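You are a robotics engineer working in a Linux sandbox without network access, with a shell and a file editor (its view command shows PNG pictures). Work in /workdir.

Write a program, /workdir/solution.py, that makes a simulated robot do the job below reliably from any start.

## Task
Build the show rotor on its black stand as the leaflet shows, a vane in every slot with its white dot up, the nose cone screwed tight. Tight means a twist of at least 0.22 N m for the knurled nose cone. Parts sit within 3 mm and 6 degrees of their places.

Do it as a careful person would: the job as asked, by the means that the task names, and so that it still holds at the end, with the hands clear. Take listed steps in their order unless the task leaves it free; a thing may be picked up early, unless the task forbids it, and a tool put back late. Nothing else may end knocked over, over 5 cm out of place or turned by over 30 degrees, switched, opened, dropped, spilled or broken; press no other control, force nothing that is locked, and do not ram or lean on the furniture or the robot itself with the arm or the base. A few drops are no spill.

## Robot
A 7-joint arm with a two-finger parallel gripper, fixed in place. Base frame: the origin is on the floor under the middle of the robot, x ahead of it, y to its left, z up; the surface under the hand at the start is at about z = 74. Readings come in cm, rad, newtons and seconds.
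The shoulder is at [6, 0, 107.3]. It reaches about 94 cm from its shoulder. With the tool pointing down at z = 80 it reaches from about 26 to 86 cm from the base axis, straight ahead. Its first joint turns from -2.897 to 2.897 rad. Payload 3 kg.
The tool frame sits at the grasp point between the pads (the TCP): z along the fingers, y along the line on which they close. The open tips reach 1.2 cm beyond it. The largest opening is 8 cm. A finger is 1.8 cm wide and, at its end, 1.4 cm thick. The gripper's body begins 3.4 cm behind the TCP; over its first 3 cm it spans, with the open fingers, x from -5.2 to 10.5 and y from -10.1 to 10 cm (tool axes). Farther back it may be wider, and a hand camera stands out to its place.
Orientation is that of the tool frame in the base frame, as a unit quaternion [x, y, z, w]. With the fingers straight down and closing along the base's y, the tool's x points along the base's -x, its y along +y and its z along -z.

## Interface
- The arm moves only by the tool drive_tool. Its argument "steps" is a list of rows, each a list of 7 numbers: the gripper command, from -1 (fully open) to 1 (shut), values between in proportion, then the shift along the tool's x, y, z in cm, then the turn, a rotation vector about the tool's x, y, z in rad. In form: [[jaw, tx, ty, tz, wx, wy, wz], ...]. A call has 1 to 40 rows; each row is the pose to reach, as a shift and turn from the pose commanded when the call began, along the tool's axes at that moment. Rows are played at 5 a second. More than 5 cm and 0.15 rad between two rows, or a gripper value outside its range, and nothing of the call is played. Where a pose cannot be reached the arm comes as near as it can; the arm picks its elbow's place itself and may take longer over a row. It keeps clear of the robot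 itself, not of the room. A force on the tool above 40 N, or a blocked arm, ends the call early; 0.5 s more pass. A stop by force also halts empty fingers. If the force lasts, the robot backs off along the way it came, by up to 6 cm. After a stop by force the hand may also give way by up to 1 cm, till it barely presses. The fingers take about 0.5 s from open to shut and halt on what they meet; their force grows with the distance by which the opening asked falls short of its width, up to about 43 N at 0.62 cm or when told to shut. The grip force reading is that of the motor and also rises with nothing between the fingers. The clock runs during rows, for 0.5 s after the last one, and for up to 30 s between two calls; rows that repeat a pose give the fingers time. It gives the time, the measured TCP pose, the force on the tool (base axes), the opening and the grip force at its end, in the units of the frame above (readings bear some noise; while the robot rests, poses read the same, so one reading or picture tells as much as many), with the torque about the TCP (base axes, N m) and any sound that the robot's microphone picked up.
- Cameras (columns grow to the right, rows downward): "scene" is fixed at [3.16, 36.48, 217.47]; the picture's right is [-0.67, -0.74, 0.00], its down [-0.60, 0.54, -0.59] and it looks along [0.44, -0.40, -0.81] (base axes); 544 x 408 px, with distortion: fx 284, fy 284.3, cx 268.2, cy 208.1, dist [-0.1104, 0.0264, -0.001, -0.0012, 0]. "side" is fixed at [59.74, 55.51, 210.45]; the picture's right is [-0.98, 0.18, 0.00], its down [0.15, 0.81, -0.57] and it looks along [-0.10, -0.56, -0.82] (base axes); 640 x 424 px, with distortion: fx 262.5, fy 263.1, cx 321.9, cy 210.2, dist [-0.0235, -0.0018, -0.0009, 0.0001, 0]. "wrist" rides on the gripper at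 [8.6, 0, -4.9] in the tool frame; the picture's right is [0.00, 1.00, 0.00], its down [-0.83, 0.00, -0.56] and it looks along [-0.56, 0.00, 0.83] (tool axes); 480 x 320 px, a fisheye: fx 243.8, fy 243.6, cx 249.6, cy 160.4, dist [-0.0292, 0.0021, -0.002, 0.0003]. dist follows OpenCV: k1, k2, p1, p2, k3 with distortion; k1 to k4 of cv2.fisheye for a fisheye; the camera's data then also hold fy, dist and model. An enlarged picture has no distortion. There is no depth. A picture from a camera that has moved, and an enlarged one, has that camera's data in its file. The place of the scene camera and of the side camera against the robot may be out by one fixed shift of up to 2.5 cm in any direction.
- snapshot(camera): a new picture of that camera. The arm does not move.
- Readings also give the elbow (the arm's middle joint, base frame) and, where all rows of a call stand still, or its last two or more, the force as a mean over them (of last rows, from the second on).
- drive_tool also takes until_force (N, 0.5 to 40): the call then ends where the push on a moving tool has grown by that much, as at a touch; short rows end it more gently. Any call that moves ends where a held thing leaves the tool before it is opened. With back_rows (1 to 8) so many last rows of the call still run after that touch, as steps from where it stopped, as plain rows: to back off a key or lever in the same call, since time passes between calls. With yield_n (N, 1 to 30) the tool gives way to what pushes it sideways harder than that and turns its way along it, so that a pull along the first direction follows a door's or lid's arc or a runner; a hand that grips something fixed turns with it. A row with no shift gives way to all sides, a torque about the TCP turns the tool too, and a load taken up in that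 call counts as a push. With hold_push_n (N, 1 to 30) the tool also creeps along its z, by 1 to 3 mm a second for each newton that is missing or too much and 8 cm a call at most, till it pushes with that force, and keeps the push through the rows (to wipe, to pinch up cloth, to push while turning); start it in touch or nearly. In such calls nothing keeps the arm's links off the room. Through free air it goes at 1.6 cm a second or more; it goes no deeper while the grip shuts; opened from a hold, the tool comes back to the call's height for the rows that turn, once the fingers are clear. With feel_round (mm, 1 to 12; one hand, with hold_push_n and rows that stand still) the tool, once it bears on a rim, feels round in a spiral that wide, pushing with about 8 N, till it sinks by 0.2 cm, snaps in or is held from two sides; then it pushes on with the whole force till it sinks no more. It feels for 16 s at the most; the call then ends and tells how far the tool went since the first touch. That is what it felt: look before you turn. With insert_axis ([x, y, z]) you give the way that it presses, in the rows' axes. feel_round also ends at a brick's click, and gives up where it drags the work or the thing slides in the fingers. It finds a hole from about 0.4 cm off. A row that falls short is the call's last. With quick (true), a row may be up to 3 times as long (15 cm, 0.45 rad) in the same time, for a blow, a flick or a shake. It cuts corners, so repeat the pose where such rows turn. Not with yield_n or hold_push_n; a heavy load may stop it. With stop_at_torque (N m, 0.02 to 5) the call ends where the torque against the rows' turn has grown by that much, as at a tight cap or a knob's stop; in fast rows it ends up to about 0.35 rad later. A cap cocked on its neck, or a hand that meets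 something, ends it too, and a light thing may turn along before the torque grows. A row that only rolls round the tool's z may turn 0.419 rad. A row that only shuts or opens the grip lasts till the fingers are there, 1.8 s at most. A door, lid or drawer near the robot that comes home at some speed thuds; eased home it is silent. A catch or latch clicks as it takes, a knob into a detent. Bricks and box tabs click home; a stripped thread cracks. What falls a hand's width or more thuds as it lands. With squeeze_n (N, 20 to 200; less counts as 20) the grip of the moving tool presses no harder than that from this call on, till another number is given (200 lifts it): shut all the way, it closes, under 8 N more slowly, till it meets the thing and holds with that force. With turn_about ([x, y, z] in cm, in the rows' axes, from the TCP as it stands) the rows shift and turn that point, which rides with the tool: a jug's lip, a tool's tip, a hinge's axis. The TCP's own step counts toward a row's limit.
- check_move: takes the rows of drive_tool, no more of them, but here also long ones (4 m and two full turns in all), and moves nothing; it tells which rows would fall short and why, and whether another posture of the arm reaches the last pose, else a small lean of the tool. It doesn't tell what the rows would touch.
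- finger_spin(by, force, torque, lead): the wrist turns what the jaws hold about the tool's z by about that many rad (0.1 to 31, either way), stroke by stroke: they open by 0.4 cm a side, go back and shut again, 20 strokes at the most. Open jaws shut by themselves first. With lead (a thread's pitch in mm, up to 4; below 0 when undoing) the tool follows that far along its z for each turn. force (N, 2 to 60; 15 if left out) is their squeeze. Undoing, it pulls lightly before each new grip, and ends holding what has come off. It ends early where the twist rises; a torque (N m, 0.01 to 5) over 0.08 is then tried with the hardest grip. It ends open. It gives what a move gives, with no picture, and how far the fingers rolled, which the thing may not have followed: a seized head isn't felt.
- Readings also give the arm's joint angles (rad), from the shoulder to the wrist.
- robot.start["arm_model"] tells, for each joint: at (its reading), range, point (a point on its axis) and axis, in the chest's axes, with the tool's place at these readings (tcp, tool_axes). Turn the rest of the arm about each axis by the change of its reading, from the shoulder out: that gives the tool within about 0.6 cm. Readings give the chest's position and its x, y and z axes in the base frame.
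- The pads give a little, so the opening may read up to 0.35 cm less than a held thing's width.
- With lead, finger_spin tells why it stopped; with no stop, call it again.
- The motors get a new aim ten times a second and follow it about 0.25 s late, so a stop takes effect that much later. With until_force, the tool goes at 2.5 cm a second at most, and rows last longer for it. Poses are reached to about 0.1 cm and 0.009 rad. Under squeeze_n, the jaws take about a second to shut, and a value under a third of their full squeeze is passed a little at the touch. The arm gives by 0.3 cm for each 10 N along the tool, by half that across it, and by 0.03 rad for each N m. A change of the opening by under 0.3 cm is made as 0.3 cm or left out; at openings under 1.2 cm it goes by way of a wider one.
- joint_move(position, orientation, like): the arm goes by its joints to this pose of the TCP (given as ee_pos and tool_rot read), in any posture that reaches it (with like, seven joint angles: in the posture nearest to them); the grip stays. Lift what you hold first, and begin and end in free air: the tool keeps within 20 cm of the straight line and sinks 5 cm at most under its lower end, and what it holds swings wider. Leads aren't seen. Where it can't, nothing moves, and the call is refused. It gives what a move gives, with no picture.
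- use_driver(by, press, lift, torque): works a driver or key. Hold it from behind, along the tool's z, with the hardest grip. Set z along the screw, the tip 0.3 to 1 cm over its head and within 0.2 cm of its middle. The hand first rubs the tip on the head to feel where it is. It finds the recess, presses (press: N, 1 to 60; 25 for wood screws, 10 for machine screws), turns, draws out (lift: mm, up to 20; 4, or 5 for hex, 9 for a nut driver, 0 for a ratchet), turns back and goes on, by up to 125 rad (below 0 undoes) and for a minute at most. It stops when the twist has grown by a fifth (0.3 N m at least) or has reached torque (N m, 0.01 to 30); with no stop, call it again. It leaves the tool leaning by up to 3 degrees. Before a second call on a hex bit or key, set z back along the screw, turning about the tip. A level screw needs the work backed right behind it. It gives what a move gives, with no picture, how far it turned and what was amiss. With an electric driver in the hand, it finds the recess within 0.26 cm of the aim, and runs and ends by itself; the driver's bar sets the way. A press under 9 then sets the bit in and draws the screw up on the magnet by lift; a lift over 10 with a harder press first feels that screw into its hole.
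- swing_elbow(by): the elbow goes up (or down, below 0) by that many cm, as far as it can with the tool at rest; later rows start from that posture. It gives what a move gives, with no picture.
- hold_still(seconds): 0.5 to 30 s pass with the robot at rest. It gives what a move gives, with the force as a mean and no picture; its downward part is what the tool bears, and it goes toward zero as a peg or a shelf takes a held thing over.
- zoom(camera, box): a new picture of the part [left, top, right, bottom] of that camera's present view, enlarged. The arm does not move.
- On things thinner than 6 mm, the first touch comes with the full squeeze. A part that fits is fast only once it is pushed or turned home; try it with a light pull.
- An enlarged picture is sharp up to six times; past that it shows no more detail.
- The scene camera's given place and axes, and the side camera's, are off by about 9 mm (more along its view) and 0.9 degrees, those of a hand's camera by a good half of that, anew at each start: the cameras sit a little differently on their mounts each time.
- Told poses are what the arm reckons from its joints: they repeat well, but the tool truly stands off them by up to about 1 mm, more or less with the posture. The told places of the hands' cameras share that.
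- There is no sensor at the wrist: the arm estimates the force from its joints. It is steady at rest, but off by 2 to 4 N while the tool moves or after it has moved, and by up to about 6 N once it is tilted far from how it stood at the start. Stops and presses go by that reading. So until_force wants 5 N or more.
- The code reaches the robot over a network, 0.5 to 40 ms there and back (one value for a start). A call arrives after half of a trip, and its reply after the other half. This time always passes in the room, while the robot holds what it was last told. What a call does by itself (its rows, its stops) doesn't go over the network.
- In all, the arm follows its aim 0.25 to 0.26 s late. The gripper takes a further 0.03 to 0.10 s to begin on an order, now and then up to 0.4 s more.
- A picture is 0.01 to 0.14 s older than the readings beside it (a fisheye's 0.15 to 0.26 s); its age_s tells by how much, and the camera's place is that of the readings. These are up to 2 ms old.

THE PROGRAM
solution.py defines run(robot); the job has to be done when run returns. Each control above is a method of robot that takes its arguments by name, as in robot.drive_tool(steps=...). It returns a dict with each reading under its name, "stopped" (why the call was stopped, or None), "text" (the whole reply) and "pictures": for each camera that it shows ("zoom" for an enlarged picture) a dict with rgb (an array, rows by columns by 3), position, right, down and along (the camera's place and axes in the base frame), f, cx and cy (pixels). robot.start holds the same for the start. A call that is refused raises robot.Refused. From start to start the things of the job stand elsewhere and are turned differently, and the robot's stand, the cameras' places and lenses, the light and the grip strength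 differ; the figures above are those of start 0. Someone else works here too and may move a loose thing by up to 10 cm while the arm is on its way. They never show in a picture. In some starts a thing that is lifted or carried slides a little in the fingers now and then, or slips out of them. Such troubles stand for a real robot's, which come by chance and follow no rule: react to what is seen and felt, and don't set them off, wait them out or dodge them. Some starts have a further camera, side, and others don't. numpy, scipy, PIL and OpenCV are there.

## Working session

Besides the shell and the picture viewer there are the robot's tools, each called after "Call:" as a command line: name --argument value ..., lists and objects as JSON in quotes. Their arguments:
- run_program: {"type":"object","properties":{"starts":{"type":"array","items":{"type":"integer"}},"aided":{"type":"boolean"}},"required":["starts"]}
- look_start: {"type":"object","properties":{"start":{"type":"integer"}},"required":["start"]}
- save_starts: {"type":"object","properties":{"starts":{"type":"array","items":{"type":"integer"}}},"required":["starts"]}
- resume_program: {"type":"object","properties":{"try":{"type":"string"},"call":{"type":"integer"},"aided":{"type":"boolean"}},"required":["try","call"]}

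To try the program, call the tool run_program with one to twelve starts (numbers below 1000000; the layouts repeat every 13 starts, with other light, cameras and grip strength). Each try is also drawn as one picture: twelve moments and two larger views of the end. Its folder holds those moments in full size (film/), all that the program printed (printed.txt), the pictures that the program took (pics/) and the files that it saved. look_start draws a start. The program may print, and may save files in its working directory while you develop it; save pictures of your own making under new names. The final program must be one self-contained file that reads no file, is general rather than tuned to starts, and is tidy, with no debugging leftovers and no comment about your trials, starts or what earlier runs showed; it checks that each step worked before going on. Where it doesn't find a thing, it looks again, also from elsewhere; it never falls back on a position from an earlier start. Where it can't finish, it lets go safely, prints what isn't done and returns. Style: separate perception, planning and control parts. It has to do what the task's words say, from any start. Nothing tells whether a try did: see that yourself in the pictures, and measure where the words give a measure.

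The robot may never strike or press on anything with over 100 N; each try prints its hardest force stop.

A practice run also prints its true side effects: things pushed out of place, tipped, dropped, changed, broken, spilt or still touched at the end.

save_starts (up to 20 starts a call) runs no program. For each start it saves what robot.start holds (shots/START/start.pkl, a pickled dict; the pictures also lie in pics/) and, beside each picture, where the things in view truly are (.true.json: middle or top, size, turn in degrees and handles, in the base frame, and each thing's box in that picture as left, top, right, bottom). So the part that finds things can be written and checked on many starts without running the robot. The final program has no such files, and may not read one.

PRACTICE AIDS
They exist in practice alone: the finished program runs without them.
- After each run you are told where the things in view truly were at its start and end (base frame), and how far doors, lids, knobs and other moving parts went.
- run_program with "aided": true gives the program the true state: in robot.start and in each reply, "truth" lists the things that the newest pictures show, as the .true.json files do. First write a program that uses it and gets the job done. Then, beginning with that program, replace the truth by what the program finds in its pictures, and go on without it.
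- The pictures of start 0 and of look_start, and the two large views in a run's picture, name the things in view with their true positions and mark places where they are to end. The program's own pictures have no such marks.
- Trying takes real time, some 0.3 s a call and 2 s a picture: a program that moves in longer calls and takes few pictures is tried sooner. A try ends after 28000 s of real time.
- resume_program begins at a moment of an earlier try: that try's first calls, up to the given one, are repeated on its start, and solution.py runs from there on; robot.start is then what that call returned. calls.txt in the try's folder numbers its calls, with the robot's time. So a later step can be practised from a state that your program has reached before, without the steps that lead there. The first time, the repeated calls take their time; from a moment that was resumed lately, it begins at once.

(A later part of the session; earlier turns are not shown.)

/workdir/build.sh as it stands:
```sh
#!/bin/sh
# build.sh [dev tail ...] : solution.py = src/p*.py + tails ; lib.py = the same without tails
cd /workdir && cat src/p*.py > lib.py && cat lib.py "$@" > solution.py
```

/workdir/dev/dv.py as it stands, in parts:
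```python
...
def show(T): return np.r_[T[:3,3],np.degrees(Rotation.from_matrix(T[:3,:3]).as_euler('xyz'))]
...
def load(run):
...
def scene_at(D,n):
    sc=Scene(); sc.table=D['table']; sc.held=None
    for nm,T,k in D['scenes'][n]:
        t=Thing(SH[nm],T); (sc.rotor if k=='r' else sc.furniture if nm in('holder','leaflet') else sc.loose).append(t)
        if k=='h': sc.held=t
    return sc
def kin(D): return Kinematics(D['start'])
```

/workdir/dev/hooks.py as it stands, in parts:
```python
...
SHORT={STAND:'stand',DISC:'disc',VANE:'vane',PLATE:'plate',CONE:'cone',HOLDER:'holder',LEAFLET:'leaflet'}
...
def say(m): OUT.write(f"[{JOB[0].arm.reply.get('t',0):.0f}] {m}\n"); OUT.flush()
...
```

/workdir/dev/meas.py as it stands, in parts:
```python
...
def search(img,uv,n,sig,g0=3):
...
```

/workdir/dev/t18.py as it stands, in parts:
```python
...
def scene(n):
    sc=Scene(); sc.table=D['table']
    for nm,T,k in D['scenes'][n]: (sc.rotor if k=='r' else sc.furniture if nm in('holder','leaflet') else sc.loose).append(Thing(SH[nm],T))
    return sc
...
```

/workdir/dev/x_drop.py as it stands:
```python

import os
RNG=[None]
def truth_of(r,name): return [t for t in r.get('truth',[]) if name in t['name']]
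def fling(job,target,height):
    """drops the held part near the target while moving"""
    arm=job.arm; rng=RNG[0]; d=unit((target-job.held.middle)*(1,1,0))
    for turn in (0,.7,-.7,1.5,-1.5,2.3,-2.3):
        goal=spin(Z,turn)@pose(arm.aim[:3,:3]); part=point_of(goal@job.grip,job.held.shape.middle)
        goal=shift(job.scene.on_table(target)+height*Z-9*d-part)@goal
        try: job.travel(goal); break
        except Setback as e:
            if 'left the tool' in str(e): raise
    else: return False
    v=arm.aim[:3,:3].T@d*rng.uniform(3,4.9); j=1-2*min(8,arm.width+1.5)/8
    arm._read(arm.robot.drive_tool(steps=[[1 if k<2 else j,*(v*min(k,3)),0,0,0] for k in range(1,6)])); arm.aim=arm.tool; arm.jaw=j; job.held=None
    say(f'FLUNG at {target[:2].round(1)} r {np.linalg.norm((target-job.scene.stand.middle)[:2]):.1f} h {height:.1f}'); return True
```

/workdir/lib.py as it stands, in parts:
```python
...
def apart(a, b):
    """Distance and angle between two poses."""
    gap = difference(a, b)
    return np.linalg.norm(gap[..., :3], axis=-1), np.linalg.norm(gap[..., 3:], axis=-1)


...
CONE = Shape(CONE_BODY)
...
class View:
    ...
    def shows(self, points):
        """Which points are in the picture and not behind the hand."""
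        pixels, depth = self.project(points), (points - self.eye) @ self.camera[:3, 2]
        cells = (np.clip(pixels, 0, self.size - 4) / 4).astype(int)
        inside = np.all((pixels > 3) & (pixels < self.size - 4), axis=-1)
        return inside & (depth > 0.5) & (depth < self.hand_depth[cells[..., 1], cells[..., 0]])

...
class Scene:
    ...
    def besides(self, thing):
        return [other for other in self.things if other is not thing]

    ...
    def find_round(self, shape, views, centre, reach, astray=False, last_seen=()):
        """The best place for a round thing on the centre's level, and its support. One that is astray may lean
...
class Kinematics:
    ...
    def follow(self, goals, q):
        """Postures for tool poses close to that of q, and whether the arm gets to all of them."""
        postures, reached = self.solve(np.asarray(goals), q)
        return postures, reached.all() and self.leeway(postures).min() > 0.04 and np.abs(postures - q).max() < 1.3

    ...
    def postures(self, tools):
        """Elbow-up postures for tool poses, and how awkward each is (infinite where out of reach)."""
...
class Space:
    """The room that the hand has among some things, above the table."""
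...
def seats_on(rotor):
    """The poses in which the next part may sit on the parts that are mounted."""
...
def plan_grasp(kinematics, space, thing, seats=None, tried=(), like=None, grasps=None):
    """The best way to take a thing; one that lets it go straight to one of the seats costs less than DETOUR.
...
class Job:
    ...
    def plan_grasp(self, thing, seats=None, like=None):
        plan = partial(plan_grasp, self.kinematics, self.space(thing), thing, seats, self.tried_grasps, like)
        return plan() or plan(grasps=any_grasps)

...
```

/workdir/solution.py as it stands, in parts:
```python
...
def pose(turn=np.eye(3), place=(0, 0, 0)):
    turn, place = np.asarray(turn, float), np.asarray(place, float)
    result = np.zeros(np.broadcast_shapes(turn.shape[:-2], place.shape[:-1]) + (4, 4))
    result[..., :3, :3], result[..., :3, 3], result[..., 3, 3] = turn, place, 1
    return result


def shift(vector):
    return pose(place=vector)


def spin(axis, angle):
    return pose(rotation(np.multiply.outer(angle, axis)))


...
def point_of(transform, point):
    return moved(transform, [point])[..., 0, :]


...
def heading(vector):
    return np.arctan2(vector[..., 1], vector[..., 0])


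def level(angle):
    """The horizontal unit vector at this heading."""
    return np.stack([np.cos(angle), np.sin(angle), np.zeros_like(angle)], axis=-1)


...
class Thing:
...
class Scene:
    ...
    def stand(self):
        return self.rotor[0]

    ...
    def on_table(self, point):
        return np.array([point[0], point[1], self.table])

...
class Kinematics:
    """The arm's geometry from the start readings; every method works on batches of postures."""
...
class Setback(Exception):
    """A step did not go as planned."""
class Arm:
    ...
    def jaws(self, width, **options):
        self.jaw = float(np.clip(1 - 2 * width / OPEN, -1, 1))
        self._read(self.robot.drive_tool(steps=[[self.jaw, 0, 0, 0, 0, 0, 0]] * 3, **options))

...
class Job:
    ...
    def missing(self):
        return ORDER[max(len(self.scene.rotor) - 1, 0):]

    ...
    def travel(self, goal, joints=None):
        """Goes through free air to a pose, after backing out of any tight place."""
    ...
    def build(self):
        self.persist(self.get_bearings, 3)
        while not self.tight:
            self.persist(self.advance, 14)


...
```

```bash
cd /workdir && cat dev/x_round.py dev/x_tight.py dev/pv.py; pkill -f t44.py; grep -n "" runs/021_start26/calls.txt | sed -n '345,409p' | awk '{printf "%s %s %s; ", $1,$2,$4}' | cut -c1-2500
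```

```text
def run(robot):
    job=Job(robot); rng=RNG[0]=np.random.default_rng(int(abs(robot.start['pictures']['wrist']['f'])*1000)); TR=[]
    try:
        job.persist(job.get_bearings,3)
        for shape,name in ((CONE,'cone'),(PLATE,'plate'),(DISC,'disc')):
            for k in range(3):
                try:
                    thing=next((t for t in job.scene.loose if t.shape is shape),None)
                    if thing is None: break
                    job.pick(thing); st=job.scene.stand.middle; a=thing.middle
                    for _ in range(50):
                        target=st+rng.uniform(9,24)*level(rng.uniform(0,7))
                        if 35<np.linalg.norm(target[:2])<72: break
                    if not fling(job,target,rng.uniform(9,16)): job.set_down(); continue
                except Setback: job.held=None
                job.arm.jaws(2); n0=len(LOG); job.survey()
                r=robot.snapshot(camera='scene'); t=truth_of(r,name); t=t[0] if t else None
                found=next((x for x in job.scene.loose if x.shape is shape),None)
                print(name,k,'aim',target[:2].round(),t and (t['centre'],t['tilt'],t['yaw']),'found',found and found.middle.round(1)); n1=len(LOG)
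                if t and t['tilt']>3:
                    for turn,pitch in ((0,0.),(1.3,.2),(-1.3,0)):
                        with suppress(Setback):
                            c=np.array(t['centre']); job.travel(viewpoint(job.lens,c,19,job.bearing(c)+np.pi+turn,pitch)); job.look(c+rng.normal(size=3)*.4,shape.radius+.8)
                    TR.append((name,t,n0,n1,len(LOG))); break
    finally:
        pickle.dump(dict(log=LOG,fits=FITS,scenes=SCENES,mount=job.lens.mount,cast=job.lens.cast,table=job.scene.table,start={k:v for k,v in robot.start.items() if k!='pictures'},truth=TR),open('log.pkl','wb'))

def yaw(r):
    c=[t for t in r.get('truth',[]) if 'cone' in t['name']]
    return (c[0]['yaw'],c[0]['centre'][2]) if c else None
def run(robot):
    import pickle
    job=Job.__new__(Job); job.arm=Arm(robot); job.arm.jaw=1; job.kinematics=type('K',(),{'high':np.array([0,0,0,0,0,0,2.11])})
    sc=Arm.screw; tw=Arm.twists
    def screw(s,*a):
        r=sc(s,*a); print('screw',a,r,s.reply['stopped'],s.tool[2,3],yaw(s.reply),s.reply.get('sound')); return r
    def twists(s,*a):
        o=[]
        try:
            for t in tw(s,*a): o.append('%.2f:%s'%(t,yaw(s.reply)[0]) if s.jaw==1 else '%.2f'%t); yield t
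        finally: print(' tw',*o,s.tool[2,3],s.joints[6],s.width)
    Arm.screw=screw; Arm.twists=twists
    job.tighten(shift((0,0,83.75)))
    print(yaw(job.arm.reply), job.arm.reply['text'])
"""pv.py RUN:no... : pictures with the best fits drawn (suffix r: raw)"""
from dv import *
ims=[]; args=[]; run=None
for a in sys.argv[1:]:
    if 'start' in a: run=a; D,L=load(run)
    else: args.append((run,D,L,a))
for run,D,L,n in args:
    raw=n.endswith('r'); n=int(n.rstrip('r')); v=L[n]; best={}
    for f in D.get('fits',[]):
        if f[1]==[v.no%len(L)] and f[4]>best.get(f[0],(0,))[0]: best[f[0]]=(f[4],f[3])
    o=overlay(v,[] if raw else [(SH[k],b[1]) for k,b in best.items()],size=480 if len(args)<=6 else 380)
    cv2.putText(o,f'{run.split("start")[1]}#{v.no} '+' '.join(f'{k} {b[0]:.2f}' for k,b in best.items()),(5,18),0,.55,(0,255,255),2); ims.append(o)
sheet(ims,min(len(ims),3 if len(args)<=6 else 4))
345:345 444.6 drive_tool; 346:346 444.6 zoom; 347:347 447.1 drive_tool; 348:348 448.4 joint_move; 349:349 450.9 joint_move; 350:350 452.1 joint_move; 351:351 452.1 zoom; 352:352 454.1 drive_tool; 353:353 456.4 drive_tool; 354:354 457.7 drive_tool; 355:355 459.2 drive_tool; 356:356 459.2 zoom; 357:357 460.6 joint_move; 358:358 463.7 joint_move; 359:359 465.2 joint_move; 360:360 465.2 zoom; 361:361 468.1 drive_tool; 362:362 469.2 drive_tool; 363:363 470.7 drive_tool; 364:364 471.9 drive_tool; 365:365 472.9 joint_move; 366:366 474.7 joint_move; 367:367 475.6 joint_move; 368:368 475.6 zoom; 369:369 477.2 drive_tool; 370:370 479.5 drive_tool; 371:371 480.8 drive_tool; 372:372 482.3 drive_tool; 373:373 482.3 zoom; 374:374 484.1 joint_move; 375:375 484.1 zoom; 376:376 485.9 drive_tool; 377:377 485.9 zoom; 378:378 487.9 drive_tool; 379:379 487.9 zoom; 380:380 552.5 finger_spin; 381:381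 553.4 drive_tool; 382:382 618.6 finger_spin; 383:383 619.5 drive_tool; 384:384 635.1 finger_spin; 385:385 636.1 drive_tool; 386:386 638.0 drive_tool; 387:387 638.9 drive_tool; 388:388 639.8 drive_tool; 389:389 640.7 drive_tool; 390:390 641.6 drive_tool; 391:391 642.5 drive_tool; 392:392 643.5 drive_tool; 393:393 644.4 drive_tool; 394:394 645.3 drive_tool; 395:395 646.2 drive_tool; 396:396 648.3 drive_tool; 397:397 649.1 drive_tool; 398:398 650.5 drive_tool; 399:399 651.4 drive_tool; 400:400 652.3 drive_tool; 401:401 653.2 drive_tool; 402:402 654.1 drive_tool; 403:403 655.1 drive_tool; 404:404 656.0 drive_tool; 405:405 657.3 drive_tool; 406:406 658.8 drive_tool; 407:407 658.8 zoom; 408:408 660.6 drive_tool; 409:409 662.1 drive_tool; 
```

```bash
cd /workdir && cat > dev/mkres.py <<'EOF'
"""mkres.py RUN MOUNTED_COUNT 'DROPS dict' SEED : builds solution.py that resumes RUN after that many things sit on the rotor"""
from dv import *
import re,base64,subprocess
run,cnt,drops,seed=sys.argv[1],int(sys.argv[2]),sys.argv[3],sys.argv[4]
D,L=load(run); txt=open(f'/workdir/runs/{run}/dev.txt').read()
n=int(re.findall(rf'#(\d+) MOUNTED {cnt-1} yes',txt)[0]) if cnt>1 else int(re.findall(r'survey #(\d+)',txt)[0])
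call=[int(l.split()[0]) for l in open(f'/workdir/runs/{run}/calls.txt') if 'zoom' in l][n]
w=D['log'][n]['pic']; lens=pickle.load(open('/workdir/shots/0/start.pkl','rb'))['pictures']['wrist']
import json,glob
j=json.load(open(sorted(glob.glob(f'/workdir/runs/{run}/pics/*wrist*.json'))[0])) if glob.glob(f'/workdir/runs/{run}/pics/*wrist*.json') else {}
st=dict(start=D['start'],mount=D['mount'],cast=D['cast'],table=D['table'],scene=D['scenes'][n+1])
tail=f'''
import base64,pickle
ST=pickle.loads(base64.b64decode({base64.b64encode(pickle.dumps(st))!r}))
DROPS={drops}; SEED={seed}
_init=Job.__init__
def _resumed(self,robot):
    r=robot.hold_still(seconds=.5); r['pictures']=robot.snapshot(camera='wrist')['pictures']
    robot.start={{**ST['start'],**r}}; _init(self,robot); self.kinematics=Kinematics(ST['start'])
    self.lens.mount,self.lens.cast,self.scene.table=ST['mount'],ST['cast'],ST['table']; self.arm.jaw=1-2*self.arm.width/8; sc=self.scene
    SH={{v:k for k,v in SHORT.items()}}
    for nm,T,k in ST['scene']: (sc.rotor if k=='r' else sc.furniture if nm in('holder','leaflet') else sc.loose).append(Thing(SH[nm],T))
Job.__init__=_resumed
Job.get_bearings=lambda s:None
'''
open('/tmp/res_tail.py','w').write(tail)
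subprocess.run(['./build.sh','dev/hooks.py','dev/x_drop.py','dev/x_stress2.py','/tmp/res_tail.py'],cwd='/workdir'); print('resume',run,'call',call)
EOF
cat > dev/x_stress2.py <<'EOF'

def truths(job):
    r=job.arm.robot.snapshot(camera='scene'); return [t for t in r.get('truth',[]) if any(k in t['name'] for k in ('vane','disc','plate','cone')) and 'holder' not in t['name'] and 'tray' not in t['name']]
def let_fall(job,target,height,tilt):
    arm=job.arm; rng=RNG[0]
    for turn in (0,.7,-.7,1.5,-1.5,2.3,-2.3):
        goal=spin(Z,turn)@pose(arm.aim[:3,:3])@spin(Y,tilt); part=point_of(goal@job.grip,job.held.shape.middle)
        goal=shift(job.scene.on_table(target)+height*Z-part)@goal
        try: job.travel(goal); break
        except Setback as e:
            if 'left the tool' in str(e): raise
    else: return False
    arm.jaws(min(8,arm.width+2)); job.held=None; say(f'DROPPED at {target[:2].round(1)} r {np.linalg.norm((target-job.scene.stand.middle)[:2]):.1f} h {height:.1f} tilt {tilt:.2f}'); return True
_carry=Job.carry
def carry(self,seats):
    if RNG[0] is None: RNG[0]=np.random.default_rng(int(self.lens.focal*1000)+SEED)
    thing=self.held; rng=RNG[0]; d=DROPS.get(thing.shape); st=self.scene.stand.middle
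    if d and (mode:=d.pop(0)):
        how,r,h,tilt=mode; target=st+r*level(heading(thing.middle-st)+rng.normal()*.6)
        if (let_fall(self,target,h,tilt) if how=='d' else fling(self,target,h)):
            self.held=thing; self.arm.robot.hold_still(seconds=1); raise Setback('flung')
    return _carry(self,seats)
Job.carry=carry
_sv=Job.survey
def survey(self,*a,**k):
    _sv(self,*a,**k); T=truths(self); st=self.scene.stand.middle; things=self.scene.loose+self.scene.rotor[1:]
    for t in T:
        c=np.array(t['centre']); m=[x for x in things if SHORT[x.shape] in t['name']]; e=min([np.linalg.norm(x.middle-c) for x in m]+[99]); r=np.linalg.norm((c-st)[:2])
        if e>1.5 or t['tilt']>12 or (r<14 and c[2]<79) or (SHORT[self.missing[0]] in t['name'] and 'vane' not in t['name']): say(f'  truth {t["name"]} {c} tilt {t["tilt"]} yaw {t["yaw"]} r {r:.1f} err {e:.1f}')
Job.survey=survey
EOF
python3 dev/mkres.py 021_start30 13 "{CONE:[('d',20,10,.6),('d',18,12,-.5),('d',6,16,0),('d',22,9,.3),('d',9,15,.2),('d',3,16,0)]}" 0
```

```text
resume 021_start30 call 344
```

Call:
resume_program --try "021_start30" --call 344 --aided true

```text
start 30: the program ran to its end; ended at 1447 s after 417 calls; force stops 0; side effects: br nose was dropped, not set down; picture: runs/022_start30/film.png
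truly, at the start (base frame, cm): slotted rotor disc middle [49.8, 55.3, 76.1], turned 172.0 degrees; locking plate middle [55.8, 35.1, 75.0], turned -88.0 degrees; rotor vane middle [74.4, 39.2, 75.2], turned 80.0 degrees; rotor vane middle [74.7, 25.6, 75.2], turned -112.0 degrees; rotor vane middle [75.5, 55.9, 75.2], turned 66.0 degrees; rotor vane middle [65.2, 36.8, 75.6], turned -52.0 degrees; rotor vane middle [63.4, 24.6, 75.2], turned 129.0 degrees; rotor vane middle [73.6, 1.4, 75.2], turned -137.0 degrees; rotor vane middle [66.5, -15.4, 75.2], turned -101.0 degrees; rotor vane middle [55.2, 0.7, 75.2], turned -57.0 degrees; rotor vane middle [60.9, -4.9, 75.4], turned 100.0 degrees; rotor vane middle [75.1, 10.9, 75.2], turned -87.0 degrees; knurled nose cone middle [47.5, 22.1, 76.1], turned -129.0 degrees
truly, at the end (base frame, cm): slotted rotor disc middle [57.5, 21.0, 81.1], turned 92.0 degrees; locking plate middle [57.6, 21.0, 82.8], turned -158.0 degrees; rotor vane middle [57.2, 27.6, 80.5], turned 92.0 degrees; rotor vane middle [61.6, 15.9, 80.5], turned -52.0 degrees; rotor vane middle [53.9, 15.5, 80.5], turned -124.0 degrees; rotor vane middle [57.8, 14.4, 80.5], turned -88.0 degrees; rotor vane middle [61.2, 26.5, 80.5], turned 56.0 degrees; rotor vane middle [53.4, 26.2, 80.5], turned 128.0 degrees; rotor vane middle [51.4, 18.7, 80.5], turned -160.0 degrees; rotor vane middle [63.7, 23.3, 80.5], turned 20.0 degrees; rotor vane middle [51.2, 22.8, 80.5], turned 164.0 degrees; rotor vane middle [63.8, 19.2, 80.5], turned -16.0 degrees; knurled nose cone middle [57.5, 21.0, 85.9], turned 58.0 degrees; vane holder middle [65.9, 2.4, 74.7], turned -92.0 degrees; vane holder middle [66.1, 41.4, 74.7], turned -90.0 degrees; show rotor leaflet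 middle [88.5, 22.3, 87.3], turned -91.0 degrees
Setback: flung.
Setback: flung.
Setback: flung.
Setback: flung.
Setback: flung.
Setback: no part can be taken.
Setback: no part can be taken.
Setback: flung.
The rotor is built and its nose cone is tight.
```

```bash
cd /workdir && cut -c1-150 runs/022_start30/dev.txt | grep -v "viewpoint is out"
```

```text
[467]  #0 inspect cone True 36.49 24.21 73.97 0.3 0.2 -76.1 sup 0.84
[474]  #1 grip -0.04 -0.04 1.42 -0.2 0.2 -59.6 w 3.97 sup 0.73 z 7.21
[477] DROPPED at [37.5 20.7] r 20.0 h 10.0 tilt 0.60
[477] !! #1 flung <advance mount lower carry> 0.73
[483]  #2 MOUNTED 13 NO sup 0.16>0.68(13)
[483]  #2 MOUNTED 13 NO sup 0.16>0.68(26)
[510] survey #11 c(29,12) l(89,22) h(66,41) h(66,2)
[510]   truth knurled nose cone [28.8 12.  75.9] tilt 99 yaw 133.0 r 30.1 err 0.3
[545]  #12 inspect cone True 27.38 10.54 75.96 -102.3 45.3 -53.9 sup 0.36>0.83(57)
[545]   grasp cost 4.0
[556]  #13 grip 0.12 0.18 0.94 -1.1 50.3 -138.9 w 3.97 sup 0.56>0.67(24) z 9.36
[556]  set down
[567]  #14 grip 0.10 0.16 0.94 -1.4 50.3 -138.5 w 3.97 sup 0.68 z 4.85
[570]   line stopped in row 10: the force on the tool changed b off [ 0.06 -0.01  0.14 -0.   -0.   -0.  ] F [0.8 0.2 1.7] T [-0.12, 0.01, 0.02] q [ 0.
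[579]  #15 inspect cone True 37.64 25.43 73.99 -0.1 0.2 2.5 sup 0.44>0.89(45)
[585]  #16 inspect cone True 37.56 25.52 74.00 0.3 -0.3 0.8 sup 0.82
[592]  #17 grip -0.06 0.02 1.41 -0.2 0.5 -134.4 w 3.94 sup 0.77 z 7.16
[597] DROPPED at [39.5 21.1] r 18.0 h 12.0 tilt -0.50
[597] !! #17 flung <advance mount lower carry> 0.77
[607]  #18 MOUNTED 13 NO sup 0.20>0.71(3)
[607]  #18 MOUNTED 13 NO sup 0.20>0.71(9)
[640] survey #28 c(35,34) l(89,22) h(66,41) h(66,2)
[640]   truth knurled nose cone [35.3 33.  75.9] tilt 99 yaw 20.0 r 25.2 err 0.9
[647]  #29 inspect cone True 34.80 34.87 76.07 99.5 13.7 20.5 sup 0.35>0.89(57)
[647]   grasp cost 5.2
[657]  #30 inspect cone True 34.55 34.86 75.66 98.5 14.2 20.6 sup 0.40>0.75(57)
[657]   grasp cost 4.2
[668]  #31 grip 0.01 0.01 0.88 -0.3 49.3 103.9 w 3.98 sup 0.47>0.50(24) z 8.86
[668]  set down
[681]  #32 grip 0.16 -0.37 0.92 -0.2 50.5 105.0 w 3.98 sup 0.55>0.66(22) z 4.99
[687]  #33 grip 0.17 -0.38 0.92 -0.1 50.5 106.4 w 3.98 sup 0.67 z 4.78
[698]  #34 inspect cone True 38.30 25.07 74.04 3.2 -0.4 -51.6 sup 0.47>0.71(17)
[704]  #35 inspect cone True 38.22 25.15 74.00 0.6 -0.1 -51.6 sup 0.82
[711]  #36 grip -0.04 0.04 1.39 -0.3 -0.3 -114.6 w 3.9 sup 0.74 z 7.21
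[714] DROPPED at [52.6 24.5] r 6.0 h 16.0 tilt 0.00
[714] !! #36 flung <advance mount lower carry> 0.74
[721]  #37 MOUNTED 13 NO sup 0.39>0.69(5)
[721]  #37 MOUNTED 13 NO sup 0.39>0.70(10)
[750] survey #49 c(40,35) l(89,22) h(66,41) h(66,2)
[750]   truth knurled nose cone [40.3 33.7 75.9] tilt 99 yaw 49.0 r 21.4 err 1.1
[758]  #50 inspect cone True 39.07 35.07 75.96 101.6 43.0 51.0 sup 0.35>0.91(55)
[758]   grasp cost 5.7
[767]  #51 inspect cone True 38.74 35.07 75.21 102.7 42.7 51.9 sup 0.43>0.84(57)
[767]   grasp cost 4.8
[776]  #52 grip 0.24 -0.30 0.84 -1.7 56.1 117.0 w 3.92 sup 0.35>0.58(24) z 9.21
[776]  set down
[788]  #53 grip 0.23 -0.33 0.83 -0.7 56.0 116.5 w 3.91 sup 0.66 z 4.97
[790]   line stopped in row 10: the force on the tool changed b off [-0.01 -0.02 -0.04  0.   -0.   -0.  ] F [ 1.1 -0.4  2.2] T [0.05, -0.07, 0.07] q [
[799]  #54 inspect cone True 38.13 25.22 73.93 -0.3 0.1 1.0 sup 0.45>0.88(45)
[806]  #55 inspect cone True 38.08 25.10 74.00 -0.1 -0.5 0.4 sup 0.80
[813]  #56 grip 0.06 0.04 1.40 -0.1 -0.2 164.3 w 3.9 sup 0.79 z 7.18
[816] DROPPED at [37.1 12.9] r 22.0 h 9.0 tilt 0.30
[816] !! #56 flung <advance mount lower carry> 0.79
[822]  #57 MOUNTED 13 NO sup 0.30>0.67(13)
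[822]  #57 MOUNTED 13 NO sup 0.30>0.67(26)
[851] survey #68 c(27,15) l(89,22) h(66,41) h(66,2)
[851]   truth knurled nose cone [27.4 15.5 75.9] tilt 99 yaw -110.0 r 30.6 err 0.2
[885]  #69 inspect cone True 25.35 15.84 75.80 114.1 68.4 97.3 sup 0.37>0.86(57)
[885]   grasp cost 4.0
[894]  #70 grip 0.31 -0.05 0.96 -0.9 49.9 161.1 w 3.94 sup 0.43>0.58(24) z 9.31
[894]  set down
[905]  #71 grip 0.30 -0.05 0.96 -1.6 50.0 160.6 w 3.92 sup 0.66 z 4.83
[917]  #72 inspect cone True 37.74 24.88 74.01 -0.2 0.1 0.4 sup 0.45>0.88(45)
[922]  #73 inspect cone True 37.64 24.99 73.97 -1.3 -0.3 -0.9 sup 0.74
[929]  #74 grip -0.03 -0.06 1.39 0.0 -0.0 -74.4 w 3.92 sup 0.81 z 7.24
[932] DROPPED at [49.3 24.8] r 9.0 h 15.0 tilt 0.20
[932] !! #74 flung <advance mount lower carry> 0.81
[940]  #75 MOUNTED 13 NO sup 0.22>0.69(9)
[940]  #75 MOUNTED 13 NO sup 0.22>0.69(22)
[977] survey #87 c(81,42) l(89,22) h(66,41) h(66,2)
[977]   truth knurled nose cone [27.5 34.9 76.1] tilt 0 yaw 113.0 r 33.0 err 53.5
[977]   no grasp cone 80.58 41.90 73.82 -0.0 -0.0 0.8
[977] !! #87 no part can be taken <advance mount fetch choose> 
[1011]  #88 MOUNTED 13 NO sup 0.28>0.68(6)
[1011]  #88 MOUNTED 13 NO sup 0.28>0.68(12)
[1041] survey #100 c(81,42) l(89,22) h(66,41) h(66,2)
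[1041]   truth knurled nose cone [27.5 34.9 76.1] tilt 0 yaw 113.0 r 33.0 err 53.6
[1041]   no grasp cone 80.67 41.53 73.82 -0.0 -0.0 -2.0
[1041] !! #100 no part can be taken <advance mount fetch choose> 
[1075]  #101 MOUNTED 13 NO sup 0.32>0.66(13)
[1075]  #101 MOUNTED 13 NO sup 0.32>0.66(26)
[1103] survey #110 c(28,35) l(89,22) h(66,41) h(66,2)
[1103]   truth knurled nose cone [27.5 34.9 76.1] tilt 0 yaw 113.0 r 33.0 err 0.3
[1137]  #111 inspect cone True 27.56 34.96 74.05 0.4 -0.2 3.5 sup 0.83
[1145]  #112 grip -0.06 0.01 1.48 -0.2 0.2 -124.4 w 3.94 sup 0.78 z 7.16
[1149] DROPPED at [54.7 22.2] r 3.0 h 16.0 tilt 0.00
[1149] !! #112 flung <advance mount lower carry> 0.78
[1156]  #113 MOUNTED 13 NO sup 0.24>0.69(3)
[1156]  #113 MOUNTED 13 NO sup 0.24>0.69(16)
[1190] survey #123 c(27,10) l(89,23) h(66,41) h(66,2)
[1190]   truth knurled nose cone [27.7 10.2 75.9] tilt 99 yaw -70.0 r 31.7 err 0.6
[1224]  #124 inspect cone True 26.05 8.98 76.25 -108.1 56.0 -72.5 sup 0.43>0.86(57)
[1224]   grasp cost 4.0
[1235]  #125 grip -0.14 -0.03 0.89 -0.4 55.9 -148.4 w 3.92 sup 0.63 z 9.31
[1235]  set down
[1243]  #126 grip -0.14 -0.03 0.85 -0.2 59.3 -146.9 w 3.91 sup 0.58>0.71(3) z 5.00
[1246]   line stopped in row 10: the force on the tool changed b off [ 0.03  0.04  0.17 -0.   -0.    0.  ] F [ 1.8 -0.9  0.5] T [-0.13, 0.14, 0.08] q 
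[1255]  #127 inspect cone True 37.98 25.38 74.00 0.0 0.1 3.2 sup 0.47>0.89(45)
[1262]  #128 inspect cone True 37.91 25.30 74.03 0.8 1.0 3.5 sup 0.71
[1269]  #129 grip 0.01 0.08 1.44 -0.4 -0.2 131.2 w 3.91 sup 0.79 z 7.20
[1271]  #130 grip 0.02 0.07 1.43 -0.6 -0.0 131.1 w 3.91 sup 0.76 z 13.46
[1272]  #131 grip 0.02 0.07 1.44 -0.7 0.2 131.3 w 3.91 sup 0.83 z 11.36
[1272]   lined up: base 0.81 corr [ 0.05 -0.05 -0.28 -0.   -0.01 -0.01] q [ 0.4  0.3 -0.   2.2  0.   0.6  0.9]
[1274]   line stopped in row 4: the force on the tool changed by off [ 0.    0.04  0.78  0.   -0.   -0.  ] F [-0.7 -1.2  0.7] T [-0.08, 0.02, 0.03] q 
[1274]  #132 grip 0.02 0.06 1.43 -1.1 0.2 131.4 w 3.92 sup 0.84 z 10.63
[1335]   screw None rolled 16.005 z 85.74 []
[1396]   screw None rolled 16.005 z 85.2 []
[1419]   screw the twist at the wrist rose to the torque asked for rolled 1.274 z 85.1 []
[1444]  #133 MOUNTED 13 yes sup 0.78
```

```bash
cd /workdir && python3 dev/mkres.py 021_start30 13 "{CONE:[('f',20,11,0),('f',19,12,0),('f',21,13,0)]}" 1
```

```text
resume 021_start30 call 344
```

Call:
resume_program --try "021_start30" --call 344 --aided true

```text
start 30: the program ran to its end; ended at 1291 s after 372 calls; force stops 0; side effects: none; picture: runs/023_start30/film.png
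truly, at the start (base frame, cm): slotted rotor disc middle [49.8, 55.3, 76.1], turned 172.0 degrees; locking plate middle [55.8, 35.1, 75.0], turned -88.0 degrees; rotor vane middle [74.4, 39.2, 75.2], turned 80.0 degrees; rotor vane middle [74.7, 25.6, 75.2], turned -112.0 degrees; rotor vane middle [75.5, 55.9, 75.2], turned 66.0 degrees; rotor vane middle [65.2, 36.8, 75.6], turned -52.0 degrees; rotor vane middle [63.4, 24.6, 75.2], turned 129.0 degrees; rotor vane middle [73.6, 1.4, 75.2], turned -137.0 degrees; rotor vane middle [66.5, -15.4, 75.2], turned -101.0 degrees; rotor vane middle [55.2, 0.7, 75.2], turned -57.0 degrees; rotor vane middle [60.9, -4.9, 75.4], turned 100.0 degrees; rotor vane middle [75.1, 10.9, 75.2], turned -87.0 degrees; knurled nose cone middle [47.5, 22.1, 76.1], turned -129.0 degrees
truly, at the end (base frame, cm): slotted rotor disc middle [57.5, 21.0, 81.1], turned 91.0 degrees; locking plate middle [57.5, 20.9, 82.8], turned -159.0 degrees; rotor vane middle [57.4, 27.5, 80.5], turned 91.0 degrees; rotor vane middle [61.5, 15.8, 80.5], turned -53.0 degrees; rotor vane middle [53.7, 15.6, 80.5], turned -125.0 degrees; rotor vane middle [57.6, 14.4, 80.5], turned -89.0 degrees; rotor vane middle [61.2, 26.4, 80.5], turned 55.0 degrees; rotor vane middle [53.5, 26.2, 80.5], turned 127.0 degrees; rotor vane middle [51.3, 18.8, 80.5], turned -161.0 degrees; rotor vane middle [63.7, 23.1, 80.5], turned 19.0 degrees; rotor vane middle [51.2, 22.9, 80.5], turned 163.0 degrees; rotor vane middle [63.8, 19.1, 80.5], turned -17.0 degrees; knurled nose cone middle [57.5, 21.0, 85.9], turned -162.0 degrees; vane holder middle [65.9, 2.4, 74.7], turned -92.0 degrees; vane holder middle [66.1, 41.4, 74.7], turned -90.0 degrees; show rotor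 leaflet middle [88.5, 22.3, 87.3], turned -91.0 degrees
Setback: flung.
Setback: the arm did not arrive (stopped in row 5: the held thing left the tool).
Setback: flung.
Setback: flung.
Setback: the nose cone's pose is unclear.
Setback: no part can be taken.
Setback: no part can be taken.
The rotor is built and its nose cone is tight.
```

```bash
cd /workdir; cut -c1-150 runs/023_start30/dev.txt | grep -v "viewpoint is out\|MOUNTED 13 NO"
```

```text
[467]  #0 inspect cone True 36.49 24.16 73.99 0.2 0.5 -76.7 sup 0.84
[474]  #1 grip -0.02 -0.10 1.41 -0.4 0.4 -58.7 w 3.97 sup 0.73 z 7.20
[477] FLUNG at [38.3 15.5] r 20.0 h 11.0
[477] !! #1 flung <advance mount lower carry> 0.73
[512] survey #11 c(35,17) l(89,22) h(66,41) h(66,2)
[512]   truth knurled nose cone [34.6 16.3 75.9] tilt 99 yaw 132.0 r 23.4 err 0.2
[520]  #12 inspect cone True 36.11 17.65 76.13 102.8 -43.8 -55.0 sup 0.38>0.91(56)
[520]   grasp cost 8.2
[531]  #13 grip 0.01 0.08 0.97 -179.1 -57.0 43.0 w 3.98 sup 0.58 z 9.27
[531]  set down
[533]  #14 grip 0.02 0.09 0.97 -179.2 -56.9 42.2 w 3.98 sup 0.63 z 7.07
[544]  #15 inspect cone True 38.86 25.93 76.06 114.7 -65.4 -73.4 sup 0.30>0.79(57)
[544]   grasp cost 8.2
[554]  #16 grip -0.01 0.06 0.84 -179.3 -56.6 21.9 w 3.98 sup 0.57>0.57(24) z 9.17
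[554]  set down
[558]  #17 grip 0.01 0.06 0.84 -179.6 -56.8 22.5 w 3.98 sup 0.63 z 7.08
[569]  #18 inspect cone True 38.83 25.93 76.08 104.5 -45.9 -61.5 sup 0.29>0.87(57)
[569]   grasp cost 9.3
[577]  #19 inspect cone True 38.82 25.88 76.07 103.0 -45.6 -60.4 sup 0.68
[577]   grasp cost 8.3
[584]  #20 grip -0.02 0.05 0.90 178.5 -81.9 46.1 w 3.95 sup 0.64 z 9.20
[584]  set down
[585]  #21 grip -0.03 0.04 0.89 177.7 -82.0 47.2 w 3.95 sup 0.68 z 6.26
[597]  #22 inspect cone True 37.80 25.36 76.12 102.9 -45.6 -59.7 sup 0.68>0.69(7)
[597]   grasp cost 8.6
[604]  #23 grip 0.03 -0.04 0.87 -176.8 80.9 -132.4 w 3.96 sup 0.71 z 9.30
[604]  set down
[605]  #24 grip 0.03 -0.04 0.86 -177.2 81.0 -133.0 w 3.96 sup 0.74 z 6.27
[617]  #25 inspect cone True 38.47 25.08 75.93 97.4 -9.1 -51.5 sup 0.38>0.87(57)
[617]   grasp cost 9.6
[628]  #26 inspect cone True 38.11 24.97 75.84 96.4 -11.7 -51.5 sup 0.64>0.90(56)
[628]   grasp cost 8.6
[638]  #27 grip 0.01 -0.20 0.77 -179.5 55.1 -101.6 w 3.95 sup 0.31>0.78(3) z 9.25
[638]  set down
[640]  #28 grip 0.03 -0.23 0.85 176.6 57.5 -105.0 w 3.95 sup 0.67 z 7.18
[652]  #29 inspect cone True 39.11 24.03 76.09 -97.7 -44.5 47.8 sup 0.25>0.73(57)
[652]   grasp cost 5.1
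[659]  #30 inspect cone True 39.62 25.74 75.52 109.6 -68.7 -71.0 sup 0.33>0.83(57)
[659]   grasp cost 9.5
[668]  #31 inspect cone True 39.37 25.78 76.08 119.1 -71.7 -79.2 sup 0.66>0.69(7)
[668]   grasp cost 8.5
[676]   line stopped in row 5: the held thing left the tool; th off [-0.07  0.02  0.01  0.    0.   -0.  ] F [-0.3 -1.   1.2] T [-0.01, 0.0, -0.11] q [
[676] !! #31 the arm did not arrive (stopped in row 5: the held thing left the tool) <pick withdraw expect> 0.66>0.69(7)
[718] survey #42 c(37,22) l(89,22) h(66,41) h(66,2)
[718]   truth knurled nose cone [37.3 21.9 75.9] tilt 99 yaw 154.0 r 20.2 err 0.2
[757]  #43 inspect cone True 36.56 19.91 76.12 -98.0 13.4 -19.6 sup 0.44>0.75(2)
[757]   grasp cost 4.9
[764]  #44 grip 0.05 0.02 0.93 0.5 -73.4 75.7 w 3.94 sup 0.77 z 9.32
[764]  set down
[772]  #45 grip 0.05 0.01 0.94 0.7 -72.9 74.2 w 3.94 sup 0.65 z 4.79
[782]  #46 inspect cone True 37.08 25.57 73.87 -3.3 1.3 4.5 sup 0.45>0.88(43)
[792]  #47 grip -0.07 -0.07 1.34 -0.3 -3.5 -104.6 w 3.97 sup 0.78 z 7.14
[795] FLUNG at [39.7 27.6] r 19.0 h 12.0
[795] !! #47 flung <advance mount lower carry> 0.78
[831] survey #60 c(34,24) l(89,22) h(66,42) h(66,2)
[831]   truth knurled nose cone [34.4 24.2 76.1] tilt 0 yaw 38.0 r 23.3 err 0.2
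[864]  #61 inspect cone True 34.47 24.20 73.95 0.2 -0.3 -2.7 sup 0.86
[871]  #62 grip -0.12 -0.04 1.47 -1.8 0.6 -132.1 w 3.94 sup 0.61 z 7.11
[874] FLUNG at [39.7  9.9] r 21.0 h 13.0
[874] !! #62 flung <advance mount lower carry> 0.61
[910] survey #74 c(38,13) l(89,22) h(66,41) h(66,2)
[910]   truth knurled nose cone [38.4 13.1 76.1] tilt 0 yaw 37.0 r 20.7 err 0.4
[944]  #75 inspect cone True 38.58 13.10 73.97 0.1 -0.4 1.1 sup 0.81
[947]  #76 inspect cone True 38.54 13.12 74.01 0.2 -0.6 1.7 sup 0.81
[949]  #77 inspect cone True 38.51 13.13 73.99 0.4 -1.1 1.3 sup 0.71
[951]  #78 inspect cone True 38.51 13.12 73.99 0.3 -0.8 0.5 sup 0.80
[951] !! #78 the nose cone's pose is unclear <fetch pick approach> 
[992] survey #91 c(81,42) l(89,22) h(66,41) h(66,2)
[992]   truth knurled nose cone [38.4 13.1 76.1] tilt 0 yaw 37.0 r 20.7 err 51.0
[992]   no grasp cone 80.60 41.77 73.82 0.0 -0.0 1.1
[992] !! #91 no part can be taken <advance mount fetch choose> 
[1029] survey #104 c(100,47) l(89,22) h(66,41) h(66,2)
[1029]   truth knurled nose cone [38.4 13.1 76.1] tilt 0 yaw 37.0 r 20.7 err 70.3
[1029]   no grasp cone 100.15 46.65 73.83 -0.0 0.0 0.3
[1029] !! #104 no part can be taken <advance mount fetch choose> 
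[1093] survey #114 c(38,13) l(89,22) h(66,41) h(66,2)
[1093]   truth knurled nose cone [38.4 13.1 76.1] tilt 0 yaw 37.0 r 20.7 err 0.3
[1100]  #115 inspect cone True 38.52 13.08 73.98 0.2 -0.4 -4.5 sup 0.81
[1107]  #116 grip -0.02 0.05 1.36 -0.5 -0.3 -160.8 w 3.95 sup 0.74 z 7.28
[1109]  #117 grip -0.01 0.05 1.37 -0.3 0.1 -160.5 w 3.95 sup 0.74 z 13.48
[1111]  #118 grip -0.00 0.07 1.37 -0.4 0.4 -160.6 w 3.95 sup 0.79 z 11.42
[1112]  #119 grip -0.00 0.06 1.37 -0.5 0.3 -160.8 w 3.95 sup 0.80 z 11.29
[1112]   lined up: base 0.80 corr [ 0.02  0.07 -0.2   0.    0.   -0.02] q [ 0.4  0.3 -0.   2.2 -0.   0.6  1.1]
[1114]   line stopped in row 4: the force on the tool changed by off [ 0.05  0.08  0.84 -0.    0.    0.  ] F [0.5 1.9 1.3] T [-0.41, 0.01, 0.11] q [ 0
[1114]  #120 grip -0.00 0.06 1.40 -0.5 0.0 -160.6 w 3.94 sup 0.81 z 10.62
[1176]   screw None rolled 16.005 z 85.67 []
[1238]   screw None rolled 16.005 z 85.07 []
[1268]   screw the twist at the wrist rose to the torque asked for rolled 1.763 z 85.11 []
[1288]  #121 MOUNTED 13 yes sup 0.81
```

```bash
cd /workdir && cat > dev/t45.py <<'EOF'
from dv import *
D,L=load('023_start30'); K=kin(D)
for n in (75,76,77,78):
    v=L[n]; sc=scene_at(D,n+1); cone=[t for t in sc.loose if t.shape is CONE][0]; sp=Space(sc.besides(cone),sc.table)
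    p=plan_grasp(K,sp,cone,seats_on(sc.rotor),(),v.tool); q,c=K.postures(v.tool[None])
    print(n,show(v.tool),q.round(2),c,'\n  plan',show(p.tool),p.cost,p.joints.round(2),apart(p.tool,v.tool),K.follow([p.tool],q[0]))
print(K.low,K.high)
EOF
python3 dev/t45.py; grep -n "^ *\(9[45][0-9]\)\|9[45][0-9]\.[0-9] s" runs/023_start30/calls.txt | head -20
```

```text
75 [  38.05    12.96    82.23  -179.965   -0.079 -164.815] [[ 0.38  0.03  0.    2.89 -0.    0.22  0.12]] [0.455] 
  plan [  38.582   13.096   75.424 -180.       0.    -165.   ] 0.404320011752479 [0.38 0.04 0.   2.87 0.   0.23 0.12] (np.float64(6.827726130808355), np.float64(0.0035684377419118933)) (array([[ 0.381,  0.331,  0.   ,  2.811, -0.002, -0.   ,  0.121]]), np.True_)
76 [  38.59    13.11    82.4   -179.925   -0.088 -164.893] [[ 0.38  0.04  0.    2.87 -0.    0.23  0.12]] [0.397] 
  plan [  38.537   13.124   75.462 -180.       0.    -165.   ] 0.4046273104966495 [0.38 0.04 0.   2.87 0.   0.23 0.12] (np.float64(6.938292451954862), np.float64(0.0027479864936964917)) (array([[ 0.381,  0.329,  0.   ,  2.812, -0.005,  0.   ,  0.125]]), np.True_)
77 [  38.58    13.11    82.41  -179.925   -0.076 -164.886] [[ 0.38  0.04  0.    2.87 -0.    0.23  0.12]] [0.398] 
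  plan [  38.508   13.125   75.444 -180.       0.    -165.   ] 0.4079336621304347 [0.38 0.04 0.   2.87 0.   0.23 0.12] (np.float64(6.966623561860573), np.float64(0.0027337645982727964)) (array([[ 0.382,  0.329,  0.   ,  2.813, -0.005, -0.001,  0.125]]), np.True_)
78 [  38.48    13.16    82.41  -179.917   -0.1   -164.873] [[ 0.38  0.04  0.    2.87 -0.01  0.23  0.12]] [0.402] 
  plan [  38.506   13.117   75.436 -180.       0.    -165.   ] 0.40880581147952316 [0.38 0.04 0.   2.87 0.   0.23 0.12] (np.float64(6.9742166025078856), np.float64(0.003165409510925428)) (array([[ 0.381,  0.33 ,  0.   ,  2.813, -0.006, -0.001,  0.125]]), np.True_)
[-2.862 -1.728 -2.862  0.105 -2.862 -0.576 -3.648] [2.862 1.728 2.862 3.037 2.862 3.124 2.077]
587:587 942.3 s drive_tool
588:588 944.4 s joint_move
589:589 944.5 s zoom
590:590 946.0 s drive_tool
591:591 946.7 s joint_move
592:592 946.7 s zoom
593:593 948.3 s drive_tool
594:594 949.0 s joint_move
595:595 949.0 s zoom
596:596 950.6 s drive_tool
597:597 951.4 s joint_move
598:598 951.4 s zoom
599:599 952.9 s drive_tool
600:600 955.0 s joint_move
601:601 955.0 s zoom
```

```bash
cd /workdir && cat > dev/t46.py <<'EOF'
"""scores of the cone in stock-taking surveys"""
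from dv import *
import re
run=sys.argv[1]; D,L=load(run); txt=open(f'runs/{run}/dev.txt').read().split('\n'); k0=None
for i,l in enumerate(txt):
    m=re.search(r'#(\d+) MOUNTED',l)
    if m: k0=int(m.group(1))
    m=re.search(r'survey #(\d+)',l)
    if not m or k0 is None or (len(sys.argv)>2 and m.group(1) not in sys.argv[2:]): continue
    n=int(m.group(1)); V=[L[k] for k in range(k0+1,n+1)]; close=[v for v in V if v.tool[2,3]<D['table']+37 and v.no<k0+7 and abs(v.tool[2,2]+np.cos(.05))>.003]; wide=[v for v in V if v not in close]
    sc=scene_at(D,min(n+1,len(L)-1)); sc.loose=[]; t0=time.time()
    tr=np.array(re.search(r'\[ *([-\d. ]+)\] tilt',txt[i+1]).group(1).split(),float); tilt=re.search(r'tilt (\d+)',txt[i+1]).group(1)
    out=f'{n} wide {len(wide)} shown {sum(v.shows(tr[None])[0] for v in wide)} tilt {tilt}:'
    for astray in (False,True):
        t,s=sc.find_round(CONE,wide,sc.on_table(sc.stand.middle),55,astray); out+=f'  {s:.2f} err {np.linalg.norm(t.middle-tr):.1f} {time.time()-t0:.0f}s'
    print(out,flush=True)
EOF
python3 dev/t46.py 022_start30 > /tmp/a.txt & python3 dev/t46.py 023_start30 > /tmp/b.txt; wait; cat /tmp/a.txt /tmp/b.txt
```

```text
11 wide 4 shown 1 tilt 99:  0.62 err 0.7 2s  0.69 err 0.3 56s
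28 wide 4 shown 2 tilt 99:  0.88 err 0.9 2s  0.92 err 0.4 47s
49 wide 6 shown 3 tilt 99:  0.94 err 1.1 2s  0.91 err 0.3 60s
68 wide 6 shown 2 tilt 99:  0.69 err 0.7 2s  0.74 err 0.2 65s
87 wide 6 shown 0 tilt 0:  0.63 err 53.5 2s  0.59 err 53.8 65s
100 wide 6 shown 0 tilt 0:  0.66 err 53.6 2s  0.65 err 54.2 54s
110 wide 4 shown 2 tilt 0:  0.77 err 0.3 2s  0.73 err 0.7 39s
123 wide 4 shown 2 tilt 99:  0.65 err 0.6 2s  0.53 err 51.2 38s
11 wide 4 shown 3 tilt 99:  0.86 err 0.2 2s  0.93 err 0.3 63s
42 wide 4 shown 3 tilt 99:  0.78 err 0.9 2s  0.86 err 0.2 46s
60 wide 6 shown 4 tilt 0:  0.80 err 0.2 2s  0.61 err 1.6 59s
74 wide 6 shown 2 tilt 0:  0.79 err 0.4 2s  0.73 err 1.1 69s
91 wide 6 shown 0 tilt 0:  0.58 err 51.0 2s  0.55 err 51.4 63s
104 wide 6 shown 0 tilt 0:  0.61 err 51.0 1s  0.56 err 68.6 50s
114 wide 4 shown 4 tilt 0:  0.87 err 0.3 2s  0.81 err 0.5 47s
```

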